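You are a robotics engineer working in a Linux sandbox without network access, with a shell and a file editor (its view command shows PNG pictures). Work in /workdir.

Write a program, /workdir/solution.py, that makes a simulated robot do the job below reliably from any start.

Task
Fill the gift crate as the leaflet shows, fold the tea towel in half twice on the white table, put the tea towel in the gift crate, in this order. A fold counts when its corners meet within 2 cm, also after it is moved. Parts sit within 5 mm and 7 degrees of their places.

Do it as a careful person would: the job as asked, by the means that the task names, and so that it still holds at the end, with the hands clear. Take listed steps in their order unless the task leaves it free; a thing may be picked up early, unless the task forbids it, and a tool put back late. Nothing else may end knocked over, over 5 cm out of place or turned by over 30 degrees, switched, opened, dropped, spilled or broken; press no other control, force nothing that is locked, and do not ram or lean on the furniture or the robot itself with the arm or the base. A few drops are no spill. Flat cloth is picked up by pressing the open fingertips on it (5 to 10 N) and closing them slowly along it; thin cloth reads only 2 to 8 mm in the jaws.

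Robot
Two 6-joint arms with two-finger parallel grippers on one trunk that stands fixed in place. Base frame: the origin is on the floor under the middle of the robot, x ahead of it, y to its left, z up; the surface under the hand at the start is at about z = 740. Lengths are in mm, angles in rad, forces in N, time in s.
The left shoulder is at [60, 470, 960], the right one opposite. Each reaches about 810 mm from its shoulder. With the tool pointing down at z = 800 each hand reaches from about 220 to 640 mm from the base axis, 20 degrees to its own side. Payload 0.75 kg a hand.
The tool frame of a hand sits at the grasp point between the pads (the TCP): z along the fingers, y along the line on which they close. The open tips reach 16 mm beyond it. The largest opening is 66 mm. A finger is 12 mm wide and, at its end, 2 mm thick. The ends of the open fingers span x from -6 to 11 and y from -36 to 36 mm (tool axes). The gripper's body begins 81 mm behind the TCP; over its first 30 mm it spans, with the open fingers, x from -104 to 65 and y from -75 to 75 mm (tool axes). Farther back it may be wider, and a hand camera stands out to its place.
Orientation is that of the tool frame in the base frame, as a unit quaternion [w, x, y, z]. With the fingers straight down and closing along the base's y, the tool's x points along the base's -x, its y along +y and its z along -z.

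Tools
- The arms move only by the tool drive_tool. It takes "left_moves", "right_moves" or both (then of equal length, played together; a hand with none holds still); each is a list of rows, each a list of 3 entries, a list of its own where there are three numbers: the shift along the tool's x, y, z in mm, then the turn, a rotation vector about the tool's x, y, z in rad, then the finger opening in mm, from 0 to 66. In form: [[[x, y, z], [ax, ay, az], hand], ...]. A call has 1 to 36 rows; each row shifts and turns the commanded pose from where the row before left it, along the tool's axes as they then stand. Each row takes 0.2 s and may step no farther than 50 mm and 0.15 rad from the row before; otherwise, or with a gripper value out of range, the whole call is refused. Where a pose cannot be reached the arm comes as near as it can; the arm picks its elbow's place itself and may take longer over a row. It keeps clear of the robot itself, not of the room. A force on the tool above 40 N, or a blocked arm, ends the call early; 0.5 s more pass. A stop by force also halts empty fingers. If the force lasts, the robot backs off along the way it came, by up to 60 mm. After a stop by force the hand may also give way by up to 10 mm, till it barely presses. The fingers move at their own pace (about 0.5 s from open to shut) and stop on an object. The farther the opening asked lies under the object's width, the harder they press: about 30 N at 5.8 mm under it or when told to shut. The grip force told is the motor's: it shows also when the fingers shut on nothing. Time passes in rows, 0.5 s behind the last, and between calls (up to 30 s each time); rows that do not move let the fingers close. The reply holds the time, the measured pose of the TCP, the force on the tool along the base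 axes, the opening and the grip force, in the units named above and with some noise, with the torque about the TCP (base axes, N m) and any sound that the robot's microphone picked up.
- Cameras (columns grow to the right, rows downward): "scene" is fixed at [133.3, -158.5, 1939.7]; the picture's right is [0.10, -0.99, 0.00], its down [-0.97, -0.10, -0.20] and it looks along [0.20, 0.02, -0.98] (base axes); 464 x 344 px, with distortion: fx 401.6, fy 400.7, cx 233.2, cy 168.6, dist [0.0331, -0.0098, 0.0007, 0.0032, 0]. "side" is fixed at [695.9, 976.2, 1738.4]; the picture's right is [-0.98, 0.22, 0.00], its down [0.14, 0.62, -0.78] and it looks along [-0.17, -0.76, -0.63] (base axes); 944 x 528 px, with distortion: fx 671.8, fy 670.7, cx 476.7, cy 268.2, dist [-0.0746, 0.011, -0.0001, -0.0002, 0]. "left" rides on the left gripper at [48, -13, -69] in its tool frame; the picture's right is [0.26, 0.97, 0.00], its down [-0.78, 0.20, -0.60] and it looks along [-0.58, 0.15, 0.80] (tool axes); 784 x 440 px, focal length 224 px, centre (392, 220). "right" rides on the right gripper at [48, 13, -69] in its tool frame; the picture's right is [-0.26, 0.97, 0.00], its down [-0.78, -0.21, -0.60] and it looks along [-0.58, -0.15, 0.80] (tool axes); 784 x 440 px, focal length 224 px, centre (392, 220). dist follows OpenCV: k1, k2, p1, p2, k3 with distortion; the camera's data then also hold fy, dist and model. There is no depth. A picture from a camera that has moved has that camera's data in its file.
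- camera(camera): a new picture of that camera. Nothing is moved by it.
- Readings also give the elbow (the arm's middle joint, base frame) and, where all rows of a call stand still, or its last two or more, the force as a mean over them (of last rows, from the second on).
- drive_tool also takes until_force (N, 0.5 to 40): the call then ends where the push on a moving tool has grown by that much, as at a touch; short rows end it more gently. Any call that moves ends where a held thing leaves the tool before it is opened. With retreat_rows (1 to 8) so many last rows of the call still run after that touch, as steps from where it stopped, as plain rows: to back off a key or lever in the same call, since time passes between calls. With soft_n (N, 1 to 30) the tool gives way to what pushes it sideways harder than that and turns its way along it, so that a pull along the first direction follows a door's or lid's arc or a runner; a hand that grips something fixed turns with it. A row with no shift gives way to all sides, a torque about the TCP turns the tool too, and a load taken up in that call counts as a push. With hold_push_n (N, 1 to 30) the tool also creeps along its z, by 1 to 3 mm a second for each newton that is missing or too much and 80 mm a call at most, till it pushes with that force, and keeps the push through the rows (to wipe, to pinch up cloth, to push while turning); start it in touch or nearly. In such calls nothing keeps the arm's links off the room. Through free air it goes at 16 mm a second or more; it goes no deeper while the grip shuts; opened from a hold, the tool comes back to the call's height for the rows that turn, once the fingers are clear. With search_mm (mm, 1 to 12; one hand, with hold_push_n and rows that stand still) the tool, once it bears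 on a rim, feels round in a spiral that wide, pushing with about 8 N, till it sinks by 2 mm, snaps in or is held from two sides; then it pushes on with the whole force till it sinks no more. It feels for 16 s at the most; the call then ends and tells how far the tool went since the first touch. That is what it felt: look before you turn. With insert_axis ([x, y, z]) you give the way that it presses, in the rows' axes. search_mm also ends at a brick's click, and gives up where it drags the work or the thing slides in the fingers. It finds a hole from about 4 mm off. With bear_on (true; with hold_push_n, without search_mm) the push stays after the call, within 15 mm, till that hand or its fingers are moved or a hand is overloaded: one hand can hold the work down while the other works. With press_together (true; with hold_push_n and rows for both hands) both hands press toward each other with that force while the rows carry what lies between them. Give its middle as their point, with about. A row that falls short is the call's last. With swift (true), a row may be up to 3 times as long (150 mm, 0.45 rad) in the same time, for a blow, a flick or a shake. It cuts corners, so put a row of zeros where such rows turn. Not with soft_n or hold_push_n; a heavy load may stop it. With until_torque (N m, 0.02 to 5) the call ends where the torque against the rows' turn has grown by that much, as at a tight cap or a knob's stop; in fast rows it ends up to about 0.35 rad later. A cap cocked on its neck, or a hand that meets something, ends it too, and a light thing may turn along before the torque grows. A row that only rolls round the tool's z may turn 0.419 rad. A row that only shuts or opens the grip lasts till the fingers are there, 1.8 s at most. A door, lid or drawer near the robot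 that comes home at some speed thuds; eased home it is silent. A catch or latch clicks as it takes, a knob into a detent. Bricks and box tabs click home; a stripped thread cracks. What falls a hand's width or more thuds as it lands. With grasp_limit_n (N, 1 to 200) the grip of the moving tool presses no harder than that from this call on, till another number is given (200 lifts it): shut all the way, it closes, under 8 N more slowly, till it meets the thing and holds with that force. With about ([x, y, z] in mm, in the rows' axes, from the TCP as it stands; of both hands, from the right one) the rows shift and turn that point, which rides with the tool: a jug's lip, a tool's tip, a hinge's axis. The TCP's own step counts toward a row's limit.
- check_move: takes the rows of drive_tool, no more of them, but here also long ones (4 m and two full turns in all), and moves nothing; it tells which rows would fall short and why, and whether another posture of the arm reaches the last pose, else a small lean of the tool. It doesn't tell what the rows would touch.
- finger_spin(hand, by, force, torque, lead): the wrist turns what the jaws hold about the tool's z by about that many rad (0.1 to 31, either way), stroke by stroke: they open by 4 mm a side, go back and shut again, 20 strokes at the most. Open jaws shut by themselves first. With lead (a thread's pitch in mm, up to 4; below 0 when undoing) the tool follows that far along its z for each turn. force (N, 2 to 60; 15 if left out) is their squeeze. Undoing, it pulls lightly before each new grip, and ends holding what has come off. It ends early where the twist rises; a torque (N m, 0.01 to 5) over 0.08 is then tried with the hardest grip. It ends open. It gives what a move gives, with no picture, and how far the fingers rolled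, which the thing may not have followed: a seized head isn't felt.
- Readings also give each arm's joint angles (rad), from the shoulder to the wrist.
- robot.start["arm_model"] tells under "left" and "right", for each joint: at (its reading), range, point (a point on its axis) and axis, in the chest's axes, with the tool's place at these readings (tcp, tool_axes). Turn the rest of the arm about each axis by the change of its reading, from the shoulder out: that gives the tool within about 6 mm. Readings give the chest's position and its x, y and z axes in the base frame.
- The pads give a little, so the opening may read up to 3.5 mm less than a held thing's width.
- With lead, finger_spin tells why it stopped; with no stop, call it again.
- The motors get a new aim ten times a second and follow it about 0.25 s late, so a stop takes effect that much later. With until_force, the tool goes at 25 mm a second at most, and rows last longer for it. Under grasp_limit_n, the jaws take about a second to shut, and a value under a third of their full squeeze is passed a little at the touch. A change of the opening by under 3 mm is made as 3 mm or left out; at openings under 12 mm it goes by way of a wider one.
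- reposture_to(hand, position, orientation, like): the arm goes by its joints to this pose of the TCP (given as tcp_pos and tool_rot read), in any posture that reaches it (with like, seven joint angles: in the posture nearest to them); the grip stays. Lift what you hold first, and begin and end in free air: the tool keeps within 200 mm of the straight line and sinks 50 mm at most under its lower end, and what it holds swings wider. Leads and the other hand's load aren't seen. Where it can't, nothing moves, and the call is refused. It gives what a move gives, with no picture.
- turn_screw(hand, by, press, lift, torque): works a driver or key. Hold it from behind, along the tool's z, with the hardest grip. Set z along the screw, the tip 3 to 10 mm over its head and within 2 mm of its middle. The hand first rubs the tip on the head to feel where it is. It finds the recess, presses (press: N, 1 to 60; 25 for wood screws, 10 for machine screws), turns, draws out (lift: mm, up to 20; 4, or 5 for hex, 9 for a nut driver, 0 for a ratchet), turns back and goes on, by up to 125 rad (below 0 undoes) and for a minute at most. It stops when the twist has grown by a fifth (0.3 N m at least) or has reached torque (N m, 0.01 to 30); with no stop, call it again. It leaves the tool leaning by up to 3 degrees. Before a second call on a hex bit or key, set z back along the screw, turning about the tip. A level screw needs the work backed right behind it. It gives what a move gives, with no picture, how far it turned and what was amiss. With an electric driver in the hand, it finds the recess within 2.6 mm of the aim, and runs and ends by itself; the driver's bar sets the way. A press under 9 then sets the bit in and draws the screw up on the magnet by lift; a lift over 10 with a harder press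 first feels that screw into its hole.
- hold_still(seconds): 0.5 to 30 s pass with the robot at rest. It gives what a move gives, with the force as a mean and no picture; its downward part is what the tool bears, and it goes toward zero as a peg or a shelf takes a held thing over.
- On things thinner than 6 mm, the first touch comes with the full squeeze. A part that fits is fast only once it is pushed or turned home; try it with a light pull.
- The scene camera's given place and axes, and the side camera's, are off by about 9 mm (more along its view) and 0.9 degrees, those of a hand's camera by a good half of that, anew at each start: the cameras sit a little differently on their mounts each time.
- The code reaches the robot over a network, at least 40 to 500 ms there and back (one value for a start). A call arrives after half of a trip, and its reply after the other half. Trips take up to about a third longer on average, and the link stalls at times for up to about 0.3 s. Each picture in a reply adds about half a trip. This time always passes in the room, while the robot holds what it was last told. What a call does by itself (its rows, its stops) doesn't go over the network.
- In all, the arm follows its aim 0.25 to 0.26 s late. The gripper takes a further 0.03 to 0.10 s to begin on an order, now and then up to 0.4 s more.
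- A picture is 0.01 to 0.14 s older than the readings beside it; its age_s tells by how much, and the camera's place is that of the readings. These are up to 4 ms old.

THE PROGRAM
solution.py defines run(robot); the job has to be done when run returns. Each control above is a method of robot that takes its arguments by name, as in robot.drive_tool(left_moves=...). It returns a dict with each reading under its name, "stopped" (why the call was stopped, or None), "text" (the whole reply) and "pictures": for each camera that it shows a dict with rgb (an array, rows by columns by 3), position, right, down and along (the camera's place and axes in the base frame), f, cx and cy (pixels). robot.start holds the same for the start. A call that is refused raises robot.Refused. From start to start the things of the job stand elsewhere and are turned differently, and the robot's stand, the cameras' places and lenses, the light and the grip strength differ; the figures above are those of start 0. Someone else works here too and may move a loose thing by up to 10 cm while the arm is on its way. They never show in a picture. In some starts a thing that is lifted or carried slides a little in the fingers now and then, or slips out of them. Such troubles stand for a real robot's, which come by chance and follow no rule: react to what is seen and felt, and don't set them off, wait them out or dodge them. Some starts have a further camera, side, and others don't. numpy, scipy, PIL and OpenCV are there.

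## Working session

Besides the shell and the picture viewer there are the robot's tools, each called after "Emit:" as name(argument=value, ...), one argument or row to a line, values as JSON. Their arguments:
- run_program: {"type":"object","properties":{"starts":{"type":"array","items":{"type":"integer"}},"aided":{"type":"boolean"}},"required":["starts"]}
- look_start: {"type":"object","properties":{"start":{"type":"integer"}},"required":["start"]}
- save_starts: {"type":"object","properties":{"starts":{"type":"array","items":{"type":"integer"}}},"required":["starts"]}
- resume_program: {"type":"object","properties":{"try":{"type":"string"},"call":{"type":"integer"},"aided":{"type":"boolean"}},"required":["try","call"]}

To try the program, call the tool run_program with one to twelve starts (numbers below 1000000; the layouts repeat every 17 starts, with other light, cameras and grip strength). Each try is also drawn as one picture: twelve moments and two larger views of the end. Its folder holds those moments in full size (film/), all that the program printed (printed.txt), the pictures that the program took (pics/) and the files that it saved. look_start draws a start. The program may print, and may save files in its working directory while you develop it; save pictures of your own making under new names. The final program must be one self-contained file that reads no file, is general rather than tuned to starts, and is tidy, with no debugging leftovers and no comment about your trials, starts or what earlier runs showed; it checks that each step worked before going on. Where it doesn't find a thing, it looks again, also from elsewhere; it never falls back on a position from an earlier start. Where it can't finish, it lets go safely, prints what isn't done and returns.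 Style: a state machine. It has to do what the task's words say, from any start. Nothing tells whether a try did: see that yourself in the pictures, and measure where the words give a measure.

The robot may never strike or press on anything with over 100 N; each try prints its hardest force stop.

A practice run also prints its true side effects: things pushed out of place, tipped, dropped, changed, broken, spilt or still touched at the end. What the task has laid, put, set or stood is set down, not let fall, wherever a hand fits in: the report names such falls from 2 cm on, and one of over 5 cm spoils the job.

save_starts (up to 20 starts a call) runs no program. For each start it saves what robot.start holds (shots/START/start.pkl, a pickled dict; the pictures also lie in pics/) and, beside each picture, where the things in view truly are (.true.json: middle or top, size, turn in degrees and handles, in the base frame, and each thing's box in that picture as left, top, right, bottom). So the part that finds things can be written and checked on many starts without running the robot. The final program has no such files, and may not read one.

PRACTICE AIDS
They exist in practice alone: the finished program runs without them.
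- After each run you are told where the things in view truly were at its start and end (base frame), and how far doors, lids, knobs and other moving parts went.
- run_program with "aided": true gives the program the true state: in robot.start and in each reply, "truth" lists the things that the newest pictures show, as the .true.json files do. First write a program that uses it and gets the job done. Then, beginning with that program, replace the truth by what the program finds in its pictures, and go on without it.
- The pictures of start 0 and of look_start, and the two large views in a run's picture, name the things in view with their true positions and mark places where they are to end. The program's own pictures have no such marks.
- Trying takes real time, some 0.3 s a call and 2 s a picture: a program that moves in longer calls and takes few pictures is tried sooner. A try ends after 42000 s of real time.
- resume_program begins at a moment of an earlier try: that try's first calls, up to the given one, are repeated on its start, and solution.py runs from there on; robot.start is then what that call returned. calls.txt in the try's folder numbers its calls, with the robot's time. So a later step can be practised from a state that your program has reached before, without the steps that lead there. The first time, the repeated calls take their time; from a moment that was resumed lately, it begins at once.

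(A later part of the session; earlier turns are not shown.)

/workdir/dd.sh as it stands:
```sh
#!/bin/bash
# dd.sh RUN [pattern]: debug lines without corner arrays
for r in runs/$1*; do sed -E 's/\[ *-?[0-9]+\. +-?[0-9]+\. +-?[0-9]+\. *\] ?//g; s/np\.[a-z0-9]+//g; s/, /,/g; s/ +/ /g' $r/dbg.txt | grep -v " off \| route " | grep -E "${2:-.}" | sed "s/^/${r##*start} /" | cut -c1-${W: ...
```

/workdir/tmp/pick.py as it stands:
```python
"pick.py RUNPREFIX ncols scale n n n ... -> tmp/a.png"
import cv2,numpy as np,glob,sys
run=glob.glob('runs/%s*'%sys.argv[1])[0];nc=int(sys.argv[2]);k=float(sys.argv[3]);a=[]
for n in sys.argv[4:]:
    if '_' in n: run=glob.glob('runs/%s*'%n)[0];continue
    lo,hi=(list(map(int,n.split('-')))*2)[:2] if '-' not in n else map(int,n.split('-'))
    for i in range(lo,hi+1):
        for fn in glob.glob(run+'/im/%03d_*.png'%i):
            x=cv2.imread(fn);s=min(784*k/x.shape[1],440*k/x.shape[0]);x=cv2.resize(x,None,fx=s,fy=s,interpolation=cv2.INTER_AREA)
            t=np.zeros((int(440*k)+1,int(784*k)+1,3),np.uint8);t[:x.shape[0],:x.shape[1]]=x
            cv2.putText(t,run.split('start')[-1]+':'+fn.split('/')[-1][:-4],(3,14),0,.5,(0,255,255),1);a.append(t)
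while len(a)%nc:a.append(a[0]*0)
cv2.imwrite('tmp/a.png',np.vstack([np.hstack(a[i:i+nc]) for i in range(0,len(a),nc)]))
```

```bash
cd /workdir && for r in 061 063; do W=200 ./dd.sh $r "(CHECK2|TOW|\] IN|STOWED |SHOVED.*L2|brink|lifted.*XX)" | sed -E 's/CHECK2.*(L2)/CHECK2 \1/' | awk '{k=$4; s=$0; sub(/.*L2/,"L2",s); if(k=="CHECK2"&&last!="STOWED"){printf "\n%s %s tbl %s", $1,$2,s} else if(k=="TOW"){t=s; sub(/.*L4/,"",t); printf " |%s",t} else if(k=="IN"){t=s; sub(/.*L4/,"",t); printf " |IN%s",t} else if(k=="STOWED"){printf " => %s",s}; last=k}' | sed 's/ max /m/g' | cut -c1-260; echo; done
```

```text
377 [579 tbl L2 (4,-4,4) L3 (-7,8,10) L4 (0,5,18)m18
377 [590 tbl L2 (4,3,2) L3 (-9,-6,8) L4 (-6,1,14)m16 | (3,-2,26)m28 | (2,3,22)m25 | (2,2,24)m27 | (4,1,27)m30 |IN (3,-8,8)m16 => L2 (1,-14,1) L3 (-11,-15,2) L4 (-2,-13,10)m18
377 [621 tbl L2 (1,-14,1) L3 (-11,-15,2) L4 (-2,-13,10)m18
378 [612 tbl L2 (3,2,2) L3 (-4,16,0) L4 (1,11,5)m16 | (-2,12,4)m16 | (-1,13,5)m17 | (-1,12,5)m16 | (0,15,4)m17 |IN (1,8,4)m16 => L2 (7,-7,1) L3 (3,9,0) L4 (1,8,4)m16
378 [642 tbl L2 (7,-7,1) L3 (3,9,0) L4 (1,8,4)m16
378 [912 tbl L2 (4,0,1) L3 (-7,8,4) L4 (6,-22,16)m34 | (-2,-13,17)m24 | (-2,-14,17)m25 | (-3,-13,17)m24 | (-3,-11,14)m22 |IN (-9,-4,15)m21 => L2 (3,-7,1) L3 (-8,9,7) L4 (-8,-4,15)m20
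378 [945 tbl L2 (3,-7,1) L3 (-8,9,7) L4 (-8,-4,15)m20
379 [604 tbl L2 (-1,8,2) L3 (-14,41,0) L4 (-24,35,20)m46
379 [615 tbl L2 (-9,0,2) L3 (-43,-8,0) L4 (-38,-18,16)m44 | (-40,-14,5)m47 | (-39,-9,7)m44 | (-38,-12,7)m43 | (-28,-28,8)m44 |IN (-35,-36,13)m53 => L2 (-15,-17,-2) L3 (-40,-31,-2) L4 (-39,-35,16)m54
379 [646 tbl L2 (-15,-17,-2) L3 (-40,-31,-2) L4 (-39,-35,16)m54
379 [899 tbl L2 (0,0,4) L3 (-12,19,-1) L4 (-6,13,8)m23
379 [910 tbl L2 (0,0,5) L3 (-19,-11,0) L4 (-14,-8,9)m22 | (-17,-6,1)m22 | (-18,-3,1)m23 | (-18,-5,1)m24 | (-12,-13,2)m22 |IN (-16,-19,1)m25 => L2 (-1,3,4) L3 (-20,-12,2) L4 (-20,-18,3)m28
379 [941 tbl L2 (-1,3,4) L3 (-20,-12,2) L4 (-20,-18,3)m28
380 [583 tbl L2 (0,7,2) L3 (-9,12,6) L4 (0,-5,19)m23 | (-4,-3,19)m20 | (-5,-2,20)m21 | (-5,-2,19)m20 | (-2,-3,18)m20 |IN (8,-10,19)m22 => L2 (5,4,2) L3 (-1,5,8) L4 (8,-10,19)m22
380 [616 tbl L2 (5,4,2) L3 (-1,5,8) L4 (8,-10,19)m22
382 [588 tbl L2 (2,-3,1) L3 (-46,-5,2) L4 (7,-4,19)m55 | (1,2,9)m42 | (1,3,8)m42 | (2,2,8)m41 | (4,2,3)m40 |IN (7,-3,24)m36 => L2 (1,-8,1) L3 (-18,9,0) L4 (6,-1,22)m34
382 [620 tbl L2 (1,-8,1) L3 (-18,9,0) L4 (6,-1,22)m34
382 [1016 tbl L2 (-1,-2,2) L3 (-15,5,3) L4 (-4,2,6)m16 | (-11,2,9)m15 | (-10,2,10)m15 | (-10,4,10)m15 | (-9,5,8)m15 |IN (-10,-3,11)m15 => L2 (0,-9,2) L3 (-9,-2,5) L4 (-9,-2,10)m13
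382 [1046 tbl L2 (0,-9,2) L3 (-9,-2,5) L4 (-9,-2,10)m13
383 [1219 tbl L2 (0,0,2) L3 (-7,2,2) L4 (1,-5,16)m17 | (-3,-2,16)m16 | (-2,-1,13)m13 | (-1,-1,13)m13 | (-1,2,7)m7 |IN (-5,2,13)m14 => L2 (3,0,1) L3 (0,1,2) L4 (-5,2,11)m12
383 [1250 tbl L2 (3,0,1) L3 (0,1,2) L4 (-5,2,11)m12
385 [1350 tbl L2 (0,4,2) L3 (-8,6,3) L4 (6,-8,10)m21 | (4,-5,8)m17 | (5,-5,8)m17 | (4,-6,8)m17 | (8,-4,4)m18 |IN (17,-12,2)m20 => L2 (9,-8,-1) L3 (7,-5,0) L4 (17,-11,2)m20
385 [1381 tbl L2 (9,-8,-1) L3 (7,-5,0) L4 (17,-11,2)m20
385 [1615 tbl L2 (2,-2,0) L3 (-22,6,2) L4 (-9,0,21)m25 | (-15,3,18)m26 | (-15,3,18)m27 | (-14,3,18)m25 | (-3,7,12)m25 |IN (-9,5,10)m26 => L2 (5,-3,0) L3 (-18,8,7) L4 (-8,7,11)m26
385 [1646 tbl L2 (5,-3,0) L3 (-18,8,7) L4 (-8,7,11)m26
386 [917 tbl L2 (3,6,2) L3 (-2,4,6) L4 (9,-3,15)m17 | (3,2,10)m10 | (3,1,10)m10 | (3,1,10)m10 | (7,-4,7)m10 |IN (13,-16,10)m22 => L2 (7,0,1) L3 (8,0,4) L4 (17,-13,10)m23
386 [948 tbl L2 (7,0,1) L3 (8,0,4) L4 (17,-13,10)m23
387 [597 tbl L2 (-3,11,0) L3 (5,29,1) L4 (8,17,8)m29 | (10,18,9)m30 | (15,14,8)m30 | (15,14,8)m30 | (13,19,7)m32 |IN (22,5,7)m29 => L2 (8,1,1) L3 (24,17,0) L4 (23,4,8)m29
387 [628 tbl L2 (8,1,1) L3 (24,17,0) L4 (23,4,8)m29
389 [1219 tbl L2 (3,7,1) L3 (14,0,6) L4 (4,-16,22)m31
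389 [1230 tbl L2 (-8,3,1) L3 (0,16,6) L4 (13,2,20)m28 | (7,10,20)m25 | (7,20,10)m25 | (4,24,6)m26 | (1,35,8)m38 |IN (-1,21,11)m30 => L2 (-8,4,1) L3 (0,28,7) L4 (3,12,18)m28
389 [1261 tbl L2 (-8,4,1) L3 (0,28,7) L4 (3,12,18)m28
389 [1491 tbl L2 (5,-4,2) L3 (-7,2,6) L4 (5,-14,10)m20
389 [1502 tbl L2 (5,6,1) L3 (-1,-7,4) L4 (14,7,11)m21 | (5,-1,6)m12 | (3,-5,4)m12 | (3,-6,4)m12 | (4,-6,9)m12 |IN (-1,-18,7)m19 => L2 (2,0,4) L3 (-5,-5,7) L4 (-5,-20,10)m22
389 [1533 tbl L2 (2,0,4) L3 (-5,-5,7) L4 (-5,-20,10)m22
390 [704 tbl L2 (2,-20,2) L3 (-2,-1,7) L4 (7,-16,20)m26 | (-3,-14,26)m29 | (-4,-12,22)m25 | (-4,-12,22)m25 | (4,-13,8)m21 |IN (13,-29,15)m36 => L2 (7,-35,0) L3 (6,-13,4) L4 (12,-28,17)m35
390 [735 tbl L2 (7,-35,0) L3 (6,-13,4) L4 (12,-28,17)m35
390 [1130 tbl L2 (4,-3,3) L3 (-6,-8,17) L4 (-6,-4,24)m25 | (-10,-4,28)m30 | (-11,-1,28)m30 | (-11,-1,28)m30 | (-9,1,28)m30 |IN (-9,-3,17)m26 => L2 (6,-13,0) L3 (-6,11,6) L4 (-9,-1,16)m27
390 [1161 tbl L2 (6,-13,0) L3 (-6,11,6) L4 (-9,-1,16)m27


401 [519 tbl L2 (2,0,2) L3 (8,3,7) L4 (0,4,7)m11 | (-1,4,7)m10 | (0,4,7)m11 | (0,5,7)m11 | (0,4,7)m10 |IN (-3,5,10)m11 => L2 (3,-1,1) L3 (6,1,8) L4 (-2,4,9)m10
401 [550 tbl L2 (3,-1,1) L3 (6,1,8) L4 (-2,4,9)m10
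401 [813 tbl L2 (3,1,1) L3 (-13,15,0) L4 (-7,0,17)m23 | (-11,0,17)m21 | (-11,-1,16)m20 | (-10,1,16)m20 | (-10,2,16)m21 |IN (-4,-10,18)m20 => L2 (5,-5,0) L3 (-3,5,5) L4 (-4,-10,18)m20
401 [844 tbl L2 (5,-5,0) L3 (-3,5,5) L4 (-4,-10,18)m20
402 [544 tbl L2 (2,0,2) L3 (4,-3,6) L4 (9,-4,12)m15 | (6,-2,12)m13 | (6,-2,12)m13 | (6,-3,12)m13 | (6,-3,12)m13 |IN (4,-2,11)m11 => L2 (4,-1,2) L3 (6,-4,9) L4 (5,-2,11)m12
402 [576 tbl L2 (4,-1,2) L3 (6,-4,9) L4 (5,-2,11)m12
402 [929 tbl L2 (3,-2,1) L3 (3,-1,9) L4 (5,-3,16)m17 | (0,2,14)m14 | (0,2,14)m14 | (0,2,14)m14 | (-1,3,14)m14 |IN (-3,3,12)m14 => L2 (4,-1,0) L3 (3,1,11) L4 (-1,2,11)m12
402 [960 tbl L2 (4,-1,0) L3 (3,1,11) L4 (-1,2,11)m12
403 [512 tbl L2 (1,-1,1) L3 (-6,5,4) L4 (1,1,9)m9 | (-2,3,9)m10 | (-1,3,9)m10 | (-2,3,9)m11 | (0,2,8)m10 |IN (-5,3,8)m11 => L2 (3,-2,1) L3 (-2,4,7) L4 (-5,4,8)m12
403 [543 tbl L2 (3,-2,1) L3 (-2,4,7) L4 (-5,4,8)m12
403 [785 tbl L2 (-10,2,5) L3 (-84,-41,7) L4 (-2,-7,10)m93 | (-4,-5,9)m96 | (-4,-6,8)m96 | (-4,-5,8)m96 | (-4,-3,6)m93 |IN (-13,4,9)m93 => L2 (-8,4,4) L3 (-94,-26,7) L4 (-14,6,7)m97
403 [816 tbl L2 (-8,4,4) L3 (-94,-26,7) L4 (-14,6,7)m97
404 [526 tbl L2 (4,-1,1) L3 (2,-3,8) L4 (4,-4,12)m13 | (-3,3,10)m11 | (-1,4,10)m11 | (-2,4,10)m11 | (-3,3,10)m11 |IN (-2,2,10)m11 => L2 (4,-1,1) L3 (2,-1,11) L4 (-2,2,10)m11
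404 [557 tbl L2 (4,-1,1) L3 (2,-1,11) L4 (-2,2,10)m11
405 [647 tbl L2 (-1,2,2) L3 (8,-2,2) L4 (11,-3,5)m13 | (9,-4,5)m12 | (8,-7,4)m11 | (7,-7,4)m11 | (10,-4,3)m11 |IN (7,-4,6)m11 => L2 (2,-3,1) L3 (10,-5,2) L4 (8,-4,6)m11
405 [678 tbl L2 (2,-3,1) L3 (10,-5,2) L4 (8,-4,6)m11
405 [1049 tbl L2 (-3,-2,3) L3 (5,-36,10) L4 (1,-4,11)m37 | (0,-3,11)m36 | (-1,-2,12)m35 | (0,-3,12)m36 | (0,0,13)m32 |IN (2,2,10)m33 => L2 (-2,0,3) L3 (6,-31,8) L4 (2,1,9)m32
405 [1080 tbl L2 (-2,0,3) L3 (6,-31,8) L4 (2,1,9)m32
406 [639 tbl L2 (-3,-1,2) L3 (-17,-15,7) L4 (-8,-3,10)m23
406 [650 tbl L2 (1,-3,2) L3 (14,-18,5) L4 (0,-12,9)m23 | (1,-14,5)m21 | (2,-14,5)m20 | (3,-14,4)m20 | (-4,-16,18)m24 |IN (2,-25,2)m25 => L2 (-2,-1,1) L3 (14,-9,9) L4 (-5,-21,6)m22
406 [681 tbl L2 (-2,-1,1) L3 (14,-9,9) L4 (-5,-21,6)m22
407 [817 tbl L2 (3,-14,-6) L3 (-13,8,-8) L4 (-3,6,2)m27 | (-3,9,-1)m29 | (-2,10,-3)m28 | (-2,10,-3)m28 | (-4,10,-2)m29 |IN (1,4,4)m25 => L2 (8,-18,-7) L3 (-5,3,-3) L4 (0,4,2)m25
407 [848 tbl L2 (8,-18,-7) L3 (-5,3,-3) L4 (0,4,2)m25
410 [512 tbl L2 (2,0,2) L3 (-105,-109,2) L4 (-10,20,1)m160 | (-12,22,0)m158 | (-9,24,0)m157 | (-8,24,0)m157 | (-11,22,1)m155 |IN (-19,27,0)m157 => L2 (1,0,2) L3 (-104,-110,3) L4 (-19,27,0)m161
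410 [543 tbl L2 (1,0,2) L3 (-104,-110,3) L4 (-19,27,0)m161
411 [551 tbl L2 (-1,1,1) L3 (-6,9,3) L4 (-2,-1,9)m12
411 [562 tbl L2 (-2,-1,0) L3 (-10,-3,2) L4 (0,-1,8)m11 | (-5,-2,5)m12 | (-4,-3,5)m11 | (-4,-3,5)m11 | (-5,-2,5)m12 |IN (-14,-22,6)m26 => L2 (-2,-2,1) L3 (-16,-7,2) L4 (-17,-16,9)m25
411 [593 tbl L2 (-2,-2,1) L3 (-16,-7,2) L4 (-17,-16,9)m25
411 [831 tbl L2 (-7,-2,0) L3 (-76,-169,0) L4 (-3,-2,4)m185
411 [842 tbl L2 (0,-8,0) L3 (147,-111,4) L4 (1,-5,4)m184 | (3,-1,4)m178 | (4,0,4)m178 | (5,0,4)m179 | (4,-2,3)m179 |IN (3,-8,2)m179 => L2 (-1,-8,0) L3 (154,-104,8) L4 (3,-7,3)m186
411 [873 tbl L2 (-1,-8,0) L3 (154,-104,8) L4 (3,-7,3)m186
414 [588 tbl L2 (-8,6,1) L3 (5,4,8) L4 (14,-4,12)m26 | (7,4,9)m16 | (8,3,8)m16 | (7,4,8)m16 | (6,7,8)m17 |IN (3,10,8)m14 => L2 (-1,1,1) L3 (6,10,8) L4 (3,10,8)m14
414 [619 tbl L2 (-1,1,1) L3 (6,10,8) L4 (3,10,8)m14
414 [856 tbl L2 (2,-2,3) L3 (-53,-73,9) L4 (17,-15,-5)m91
414 [867 tbl L2 (2,0,4) L3 (-15,-89,9) L4 (20,-5,-5)m92 | (19,-11,0)m90 | (16,-15,0)m89 | (17,-15,0)m89 | (21,-5,-5)m87 |IN (19,2,0)m89 => L2 (8,-1,1) L3 (-20,-77,8) L4 (20,0,0)m87
414 [898 tbl L2 (8,-1,1) L3 (-20,-77,8) L4 (20,0,0)m87
415 [579 tbl L2 (-12,18,0) L3 (-18,17,5) L4 (-14,17,9)m25
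415 [590 tbl L2 (-22,-4,0) L3 (-24,-9,5) L4 (-26,-10,7)m28 | (-21,-18,1)m27 | (-15,-19,1)m24 | (-15,-18,1)m23 | (-19,4,23)m30 |IN (-8,-8,0)m11 => L2 (-3,-2,1) L3 (0,-1,5) L4 (-17,-5,3)m17
415 [621 tbl L2 (-3,-2,1) L3 (0,-1,5) L4 (-17,-5,3)m17
```

```bash
cd /workdir && W=250 ./dd.sh 063_start411 '\[(56[2-9]|57[0-9]|58[0-9]|59[0-3]) ' | cut -c1-200; grep -E '\[(58[0-9]) .*(IN|STOWED|drew)' runs/063_start411/dbg.txt | cut -c1-300; python tmp/pick.py 063_start411 3 0.6 562-593 2>&1 | tail -3
```

```text
411 [562 802s] corner left False [351. 60.] -43 9 true 
411 [562 802s] CHECK2 0.08 top [-74. -97.] outline [ -69. -109.] 9 ref [-105. 53.] true (-74,-94,2) (-72,-96,2) (-70,-104,4) (-72,-94,10) L2 (-2,-1,0) L3 (-10,-3,2) L4 (0,-1,8) max 11
411 [562 802s] == TAKE_FOLDED
411 [564 806s] follow [-1.2 0.1 1.2 -0.8 0. -0.4]
411 [566 809s] brink -5.0
411 [566 809s] aim ('right',array([460.,-32.,745.]),11,21)
411 [569 817s] pressed (7.8,10.4,array([ 7.,-7.,-0.]),9) 
411 [570 819s] STOP stopped in row 4 (right hand): the held thing left the tool; the commanded pose is now the measured one
411 [573 822s] lifted [3.4] 
411 [573 822s] == STOW
411 [574 823s] drew [3.4] | 
411 [575 823s] TOW L2 (-2,0,2) L3 (-10,-6,3) L4 (-5,-2,5) max 12
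411 [576 825s] drew [3.4] | 
411 [577 825s] TOW L2 (-1,-1,2) L3 (-8,-8,3) L4 (-4,-3,5) max 11
411 [578 827s] drew [3.4] | 
411 [579 827s] TOW L2 (-2,-1,2) L3 (-9,-7,3) L4 (-4,-3,5) max 11
411 [580 830s] drew [3.4] | 
411 [581 830s] TOW L2 (-2,-1,1) L3 (-10,-7,3) L4 (-5,-2,5) max 12
411 [582 833s] drew [3.4] | 
411 [583 833s] IN L2 (-1,-2,1) L3 (-15,-13,0) L4 (-14,-22,6) max 26
411 [583 833s] aim ('right',array([ 487.,-363., 752.]),13,7)
411 [587 839s] opened [ 0.6 3.9 1.9 0.2 -0.1 -0. ] [11,3,25,13,22,16]
411 [589 841s] STOWED L2 (-2,-2,1) L3 (-16,-7,2) L4 (-17,-16,9) max 25
411 [589 841s] == CHECK_STOWED
411 [591 843s] stowed 3349 [[-91.0,-110.0],[117.0,43.0]]
411 [593 846s] corner right True [ 360. -280.] -27 10 true 
411 [593 846s] CHECK2 0.1 top [ -49. -123.] outline [ -53. -126.] 10 ref [-425. 36.] true (-66,-105,7) (-64,-107,8) (-59,-121,9) (-50,-122,16) L2 (-2,-2,1) L3 (-16,-7,2) L4 (-17,-16,9) max 25
411 [593 846s] TROUBLE CHECK_STOWED again [('check_stowed',3126),('again',3339)]
411 [593 846s] == RESCUE_TOWEL
[580 830s]   drew [3.4] [ 488. -213.  814.] | [ 379. -160.  746.] [ 384. -158.  741.] [ 382. -159.  742.] [ 374. -165.  744.]
[582 833s]   drew [3.4] [ 491. -347.  810.] | [ 374. -298.  753.] [ 388. -275.  747.] [ 387. -277.  748.] [ 374. -288.  747.]
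[583 833s] IN [112. -66.  13.] [ 97. -88.   7.] [ 98. -86.   8.] [112. -75.   7.] L2 (-1, -2, 1) L3 (-15, -13, 0) L4 (-14, -22, 6) max 26
[589 841s] STOWED [125. -82.  16.] [108. -98.   7.] [110. -96.   8.] [124. -91.   9.] L2 (-2, -2, 1) L3 (-16, -7, 2) L4 (-17, -16, 9) max 25
[589 841s] == CHECK_STOWED
```

View /workdir/tmp/a.png

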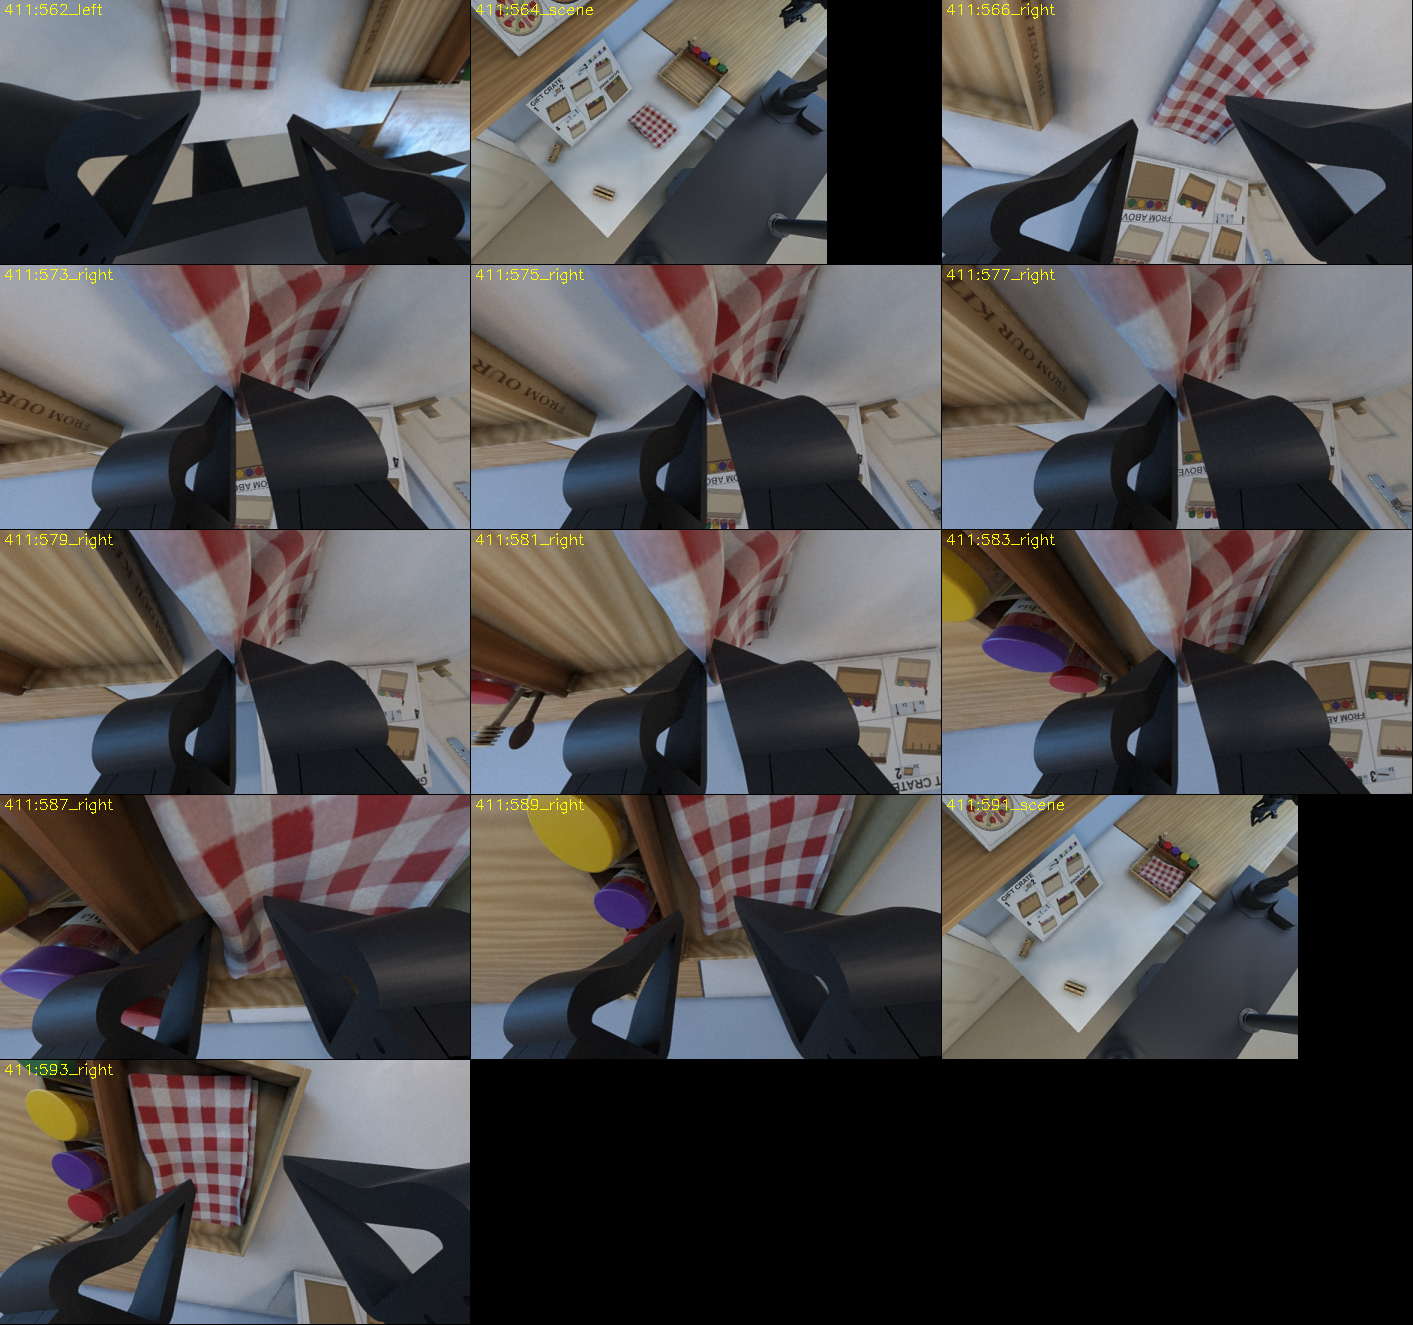

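```bash
cd /workdir && W=220 ./dd.sh 063_start414 '(NOT SEATED|inspect|seat|INSPECT|SEAT)' | head -50; W=220 ./dd.sh 063_start402 '(NOT SEATED|inspect|INSPECT)' | head -20; cat src/j_job.py
```

```text
414 [898 1417s] == INSPECT_PART
414 [904 1425s] NOT SEATED
414 [1333 1980s] == INSPECT_PART
414 [1337 1987s] == INSPECT_PART
414 [1341 1991s] == INSPECT_PART
414 [1345 1995s] == INSPECT_PART
414 [1349 1999s] == INSPECT_PART
414 [1353 2004s] == INSPECT_PART
402 [70 88s] == INSPECT_PART
402 [88 126s] == INSPECT_PART
402 [147 194s] == INSPECT_PART
402 [153 199s] NOT SEATED
402 [960 1409s] == INSPECT_PART
402 [964 1414s] == INSPECT_PART
402 [968 1418s] == INSPECT_PART
402 [972 1422s] == INSPECT_PART
402 [976 1425s] == INSPECT_PART
402 [980 1428s] == INSPECT_PART
402 [984 1433s] == INSPECT_PART


# --------------------------------------------------------------------------
# The state machine
# --------------------------------------------------------------------------

class Job:
    def __init__(self, robot):
        self.bench = Bench(robot)
        self.packer, self.folder = Packer(self.bench), Folder(self.bench)
        self.state = State.SURVEY
        self.mishaps = collections.Counter()
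        self.failures = (Trouble, robot.Refused, ValueError, IndexError)  # the last two where a picture shows too little

    def steps(self):
        """For each state, its step and the state that follows a mishap in it."""
        packer, folder = self.packer, self.folder
        return {
            State.SURVEY: (packer.survey, State.SURVEY),
            State.NEXT_PART: (self.next_part, State.RESCUE_PART),
            State.FIND_PART: (packer.find_part, State.RESCUE_PART),
            State.PICK: (packer.pick, State.RESCUE_PART),
            State.CARRY: (packer.carry, State.RESCUE_PART),
            State.HAND_OVER: (packer.hand_over, State.RESCUE_PART),
            State.SET_ASIDE: (packer.set_aside, State.RESCUE_PART),
            State.PLACE: (packer.place, State.RESCUE_PART),
            State.CHECK_PART: (packer.check_part, State.RESCUE_PART),
            State.INSPECT_PART: (packer.inspect_part, State.RESCUE_PART),
            State.RESCUE_PART: (packer.rescue_part, State.RESCUE_PART),
            State.MAKE_ROOM: (self.make_room, State.MAKE_ROOM),
            State.LIFT_TOWEL: (folder.lift_towel, State.RESCUE_TOWEL),
            State.TAKE_DIAGONAL: (folder.take_diagonal, State.RESCUE_TOWEL),
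            State.TAKE_EDGE: (folder.take_edge, State.RESCUE_TOWEL),
            State.SPREAD: (folder.spread, State.RESCUE_TOWEL),
            State.TAKE_END: (folder.take_end, State.RESCUE_TOWEL),
            State.FIRST_FOLD: (folder.first_fold, State.RESCUE_TOWEL),
            State.CHECK_FIRST: (folder.check_first, State.RESCUE_TOWEL),
            State.TURN_TOWEL: (folder.turn_towel, State.RESCUE_TOWEL),
            State.PEEL_CORNERS: (folder.peel_corners, State.RESCUE_TOWEL),
            State.CLAMP_CORNERS: (folder.clamp_corners, State.RESCUE_TOWEL),
            State.SECOND_FOLD: (folder.second_fold, State.RESCUE_TOWEL),
            State.CHECK_SECOND: (folder.check_second, State.RESCUE_TOWEL),
            State.TAKE_FOLDED: (folder.take_folded, State.RESCUE_TOWEL),
            State.STOW: (folder.stow, State.RESCUE_TOWEL),
            State.CHECK_STOWED: (folder.check_stowed, State.RESCUE_TOWEL),
            State.RESCUE_TOWEL: (folder.rescue_towel, State.RESCUE_TOWEL),
        }

    def next_part(self):
        """Go on with the first part that has not been seen in its place, and after the last one with the towel."""
        bench = self.bench
        part = self.packer.part = next((part for part in bench.parts if not part.checked), None)
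        if part is None and self.folder.stowed:
            bench.park()
            dbg('END', [seat_err(p) for p in self.bench.parts], stack())  # DEV
            return State.DONE
        if part is None:
            return State.MAKE_ROOM
        if part.packed:
            return State.INSPECT_PART
        shift = self.folder.choose_site()
        if shift and part.model is not DIVIDER and not self.folder.stowed and self.packer.can_slide(-shift * EY):
            return State.MAKE_ROOM  # the emptier it is, the less can wander in it
        return State.FIND_PART if part.pose is None else State.PICK

    def make_room(self):
        """Slide the crate aside if the towel needs its place."""
        bench = self.bench
        bench.follow_crate()
        shift = self.folder.choose_site()
        if shift:
            self.packer.slide_crate(bench.crate[:3, 3] - shift * EY)
        return State.LIFT_TOWEL if all(part.checked for part in bench.parts) else State.NEXT_PART

    def give_up(self, reason):
        """Set down what the hands hold, and tell what is left to do."""
        bench = self.bench
        remedies = [functools.partial(self.packer.put_away, part) for part in bench.parts if part.arm is not None]
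        for remedy in remedies + [self.folder.rescue_towel] * bool(self.folder.yaws) + [bench.park]:
            with contextlib.suppress(*self.failures):
                remedy()
        undone = [f"the {part.name} is not in its place" for part in bench.parts if not part.packed]
        undone += ["the towel is not folded and in the crate"] * (not self.folder.stowed)
        print(f"Stopped, because {reason}. Not done: {'; '.join(undone) or 'the last check'}.")

    def run(self):
        while self.state is not State.DONE:
            step, fallback = self.steps()[self.state]
            checkpoint(self)  # DEV
            try:
                self.state = step()
            except self.failures as trouble:
                troubled(self, trouble, fallback)  # DEV
                self.mishaps[fallback, self.packer.part] += 1
                if self.mishaps[fallback, self.packer.part] > 7:
                    self.give_up(f"in step {self.state.name} {trouble}")
                    return
                self.state = fallback
        print("The crate is filled, and the folded towel lies in it.")
        if self.folder.uneven:
            print("Not done: the towel's corners were not seen to meet.")


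def run(robot):
    Job(robot).run()
```

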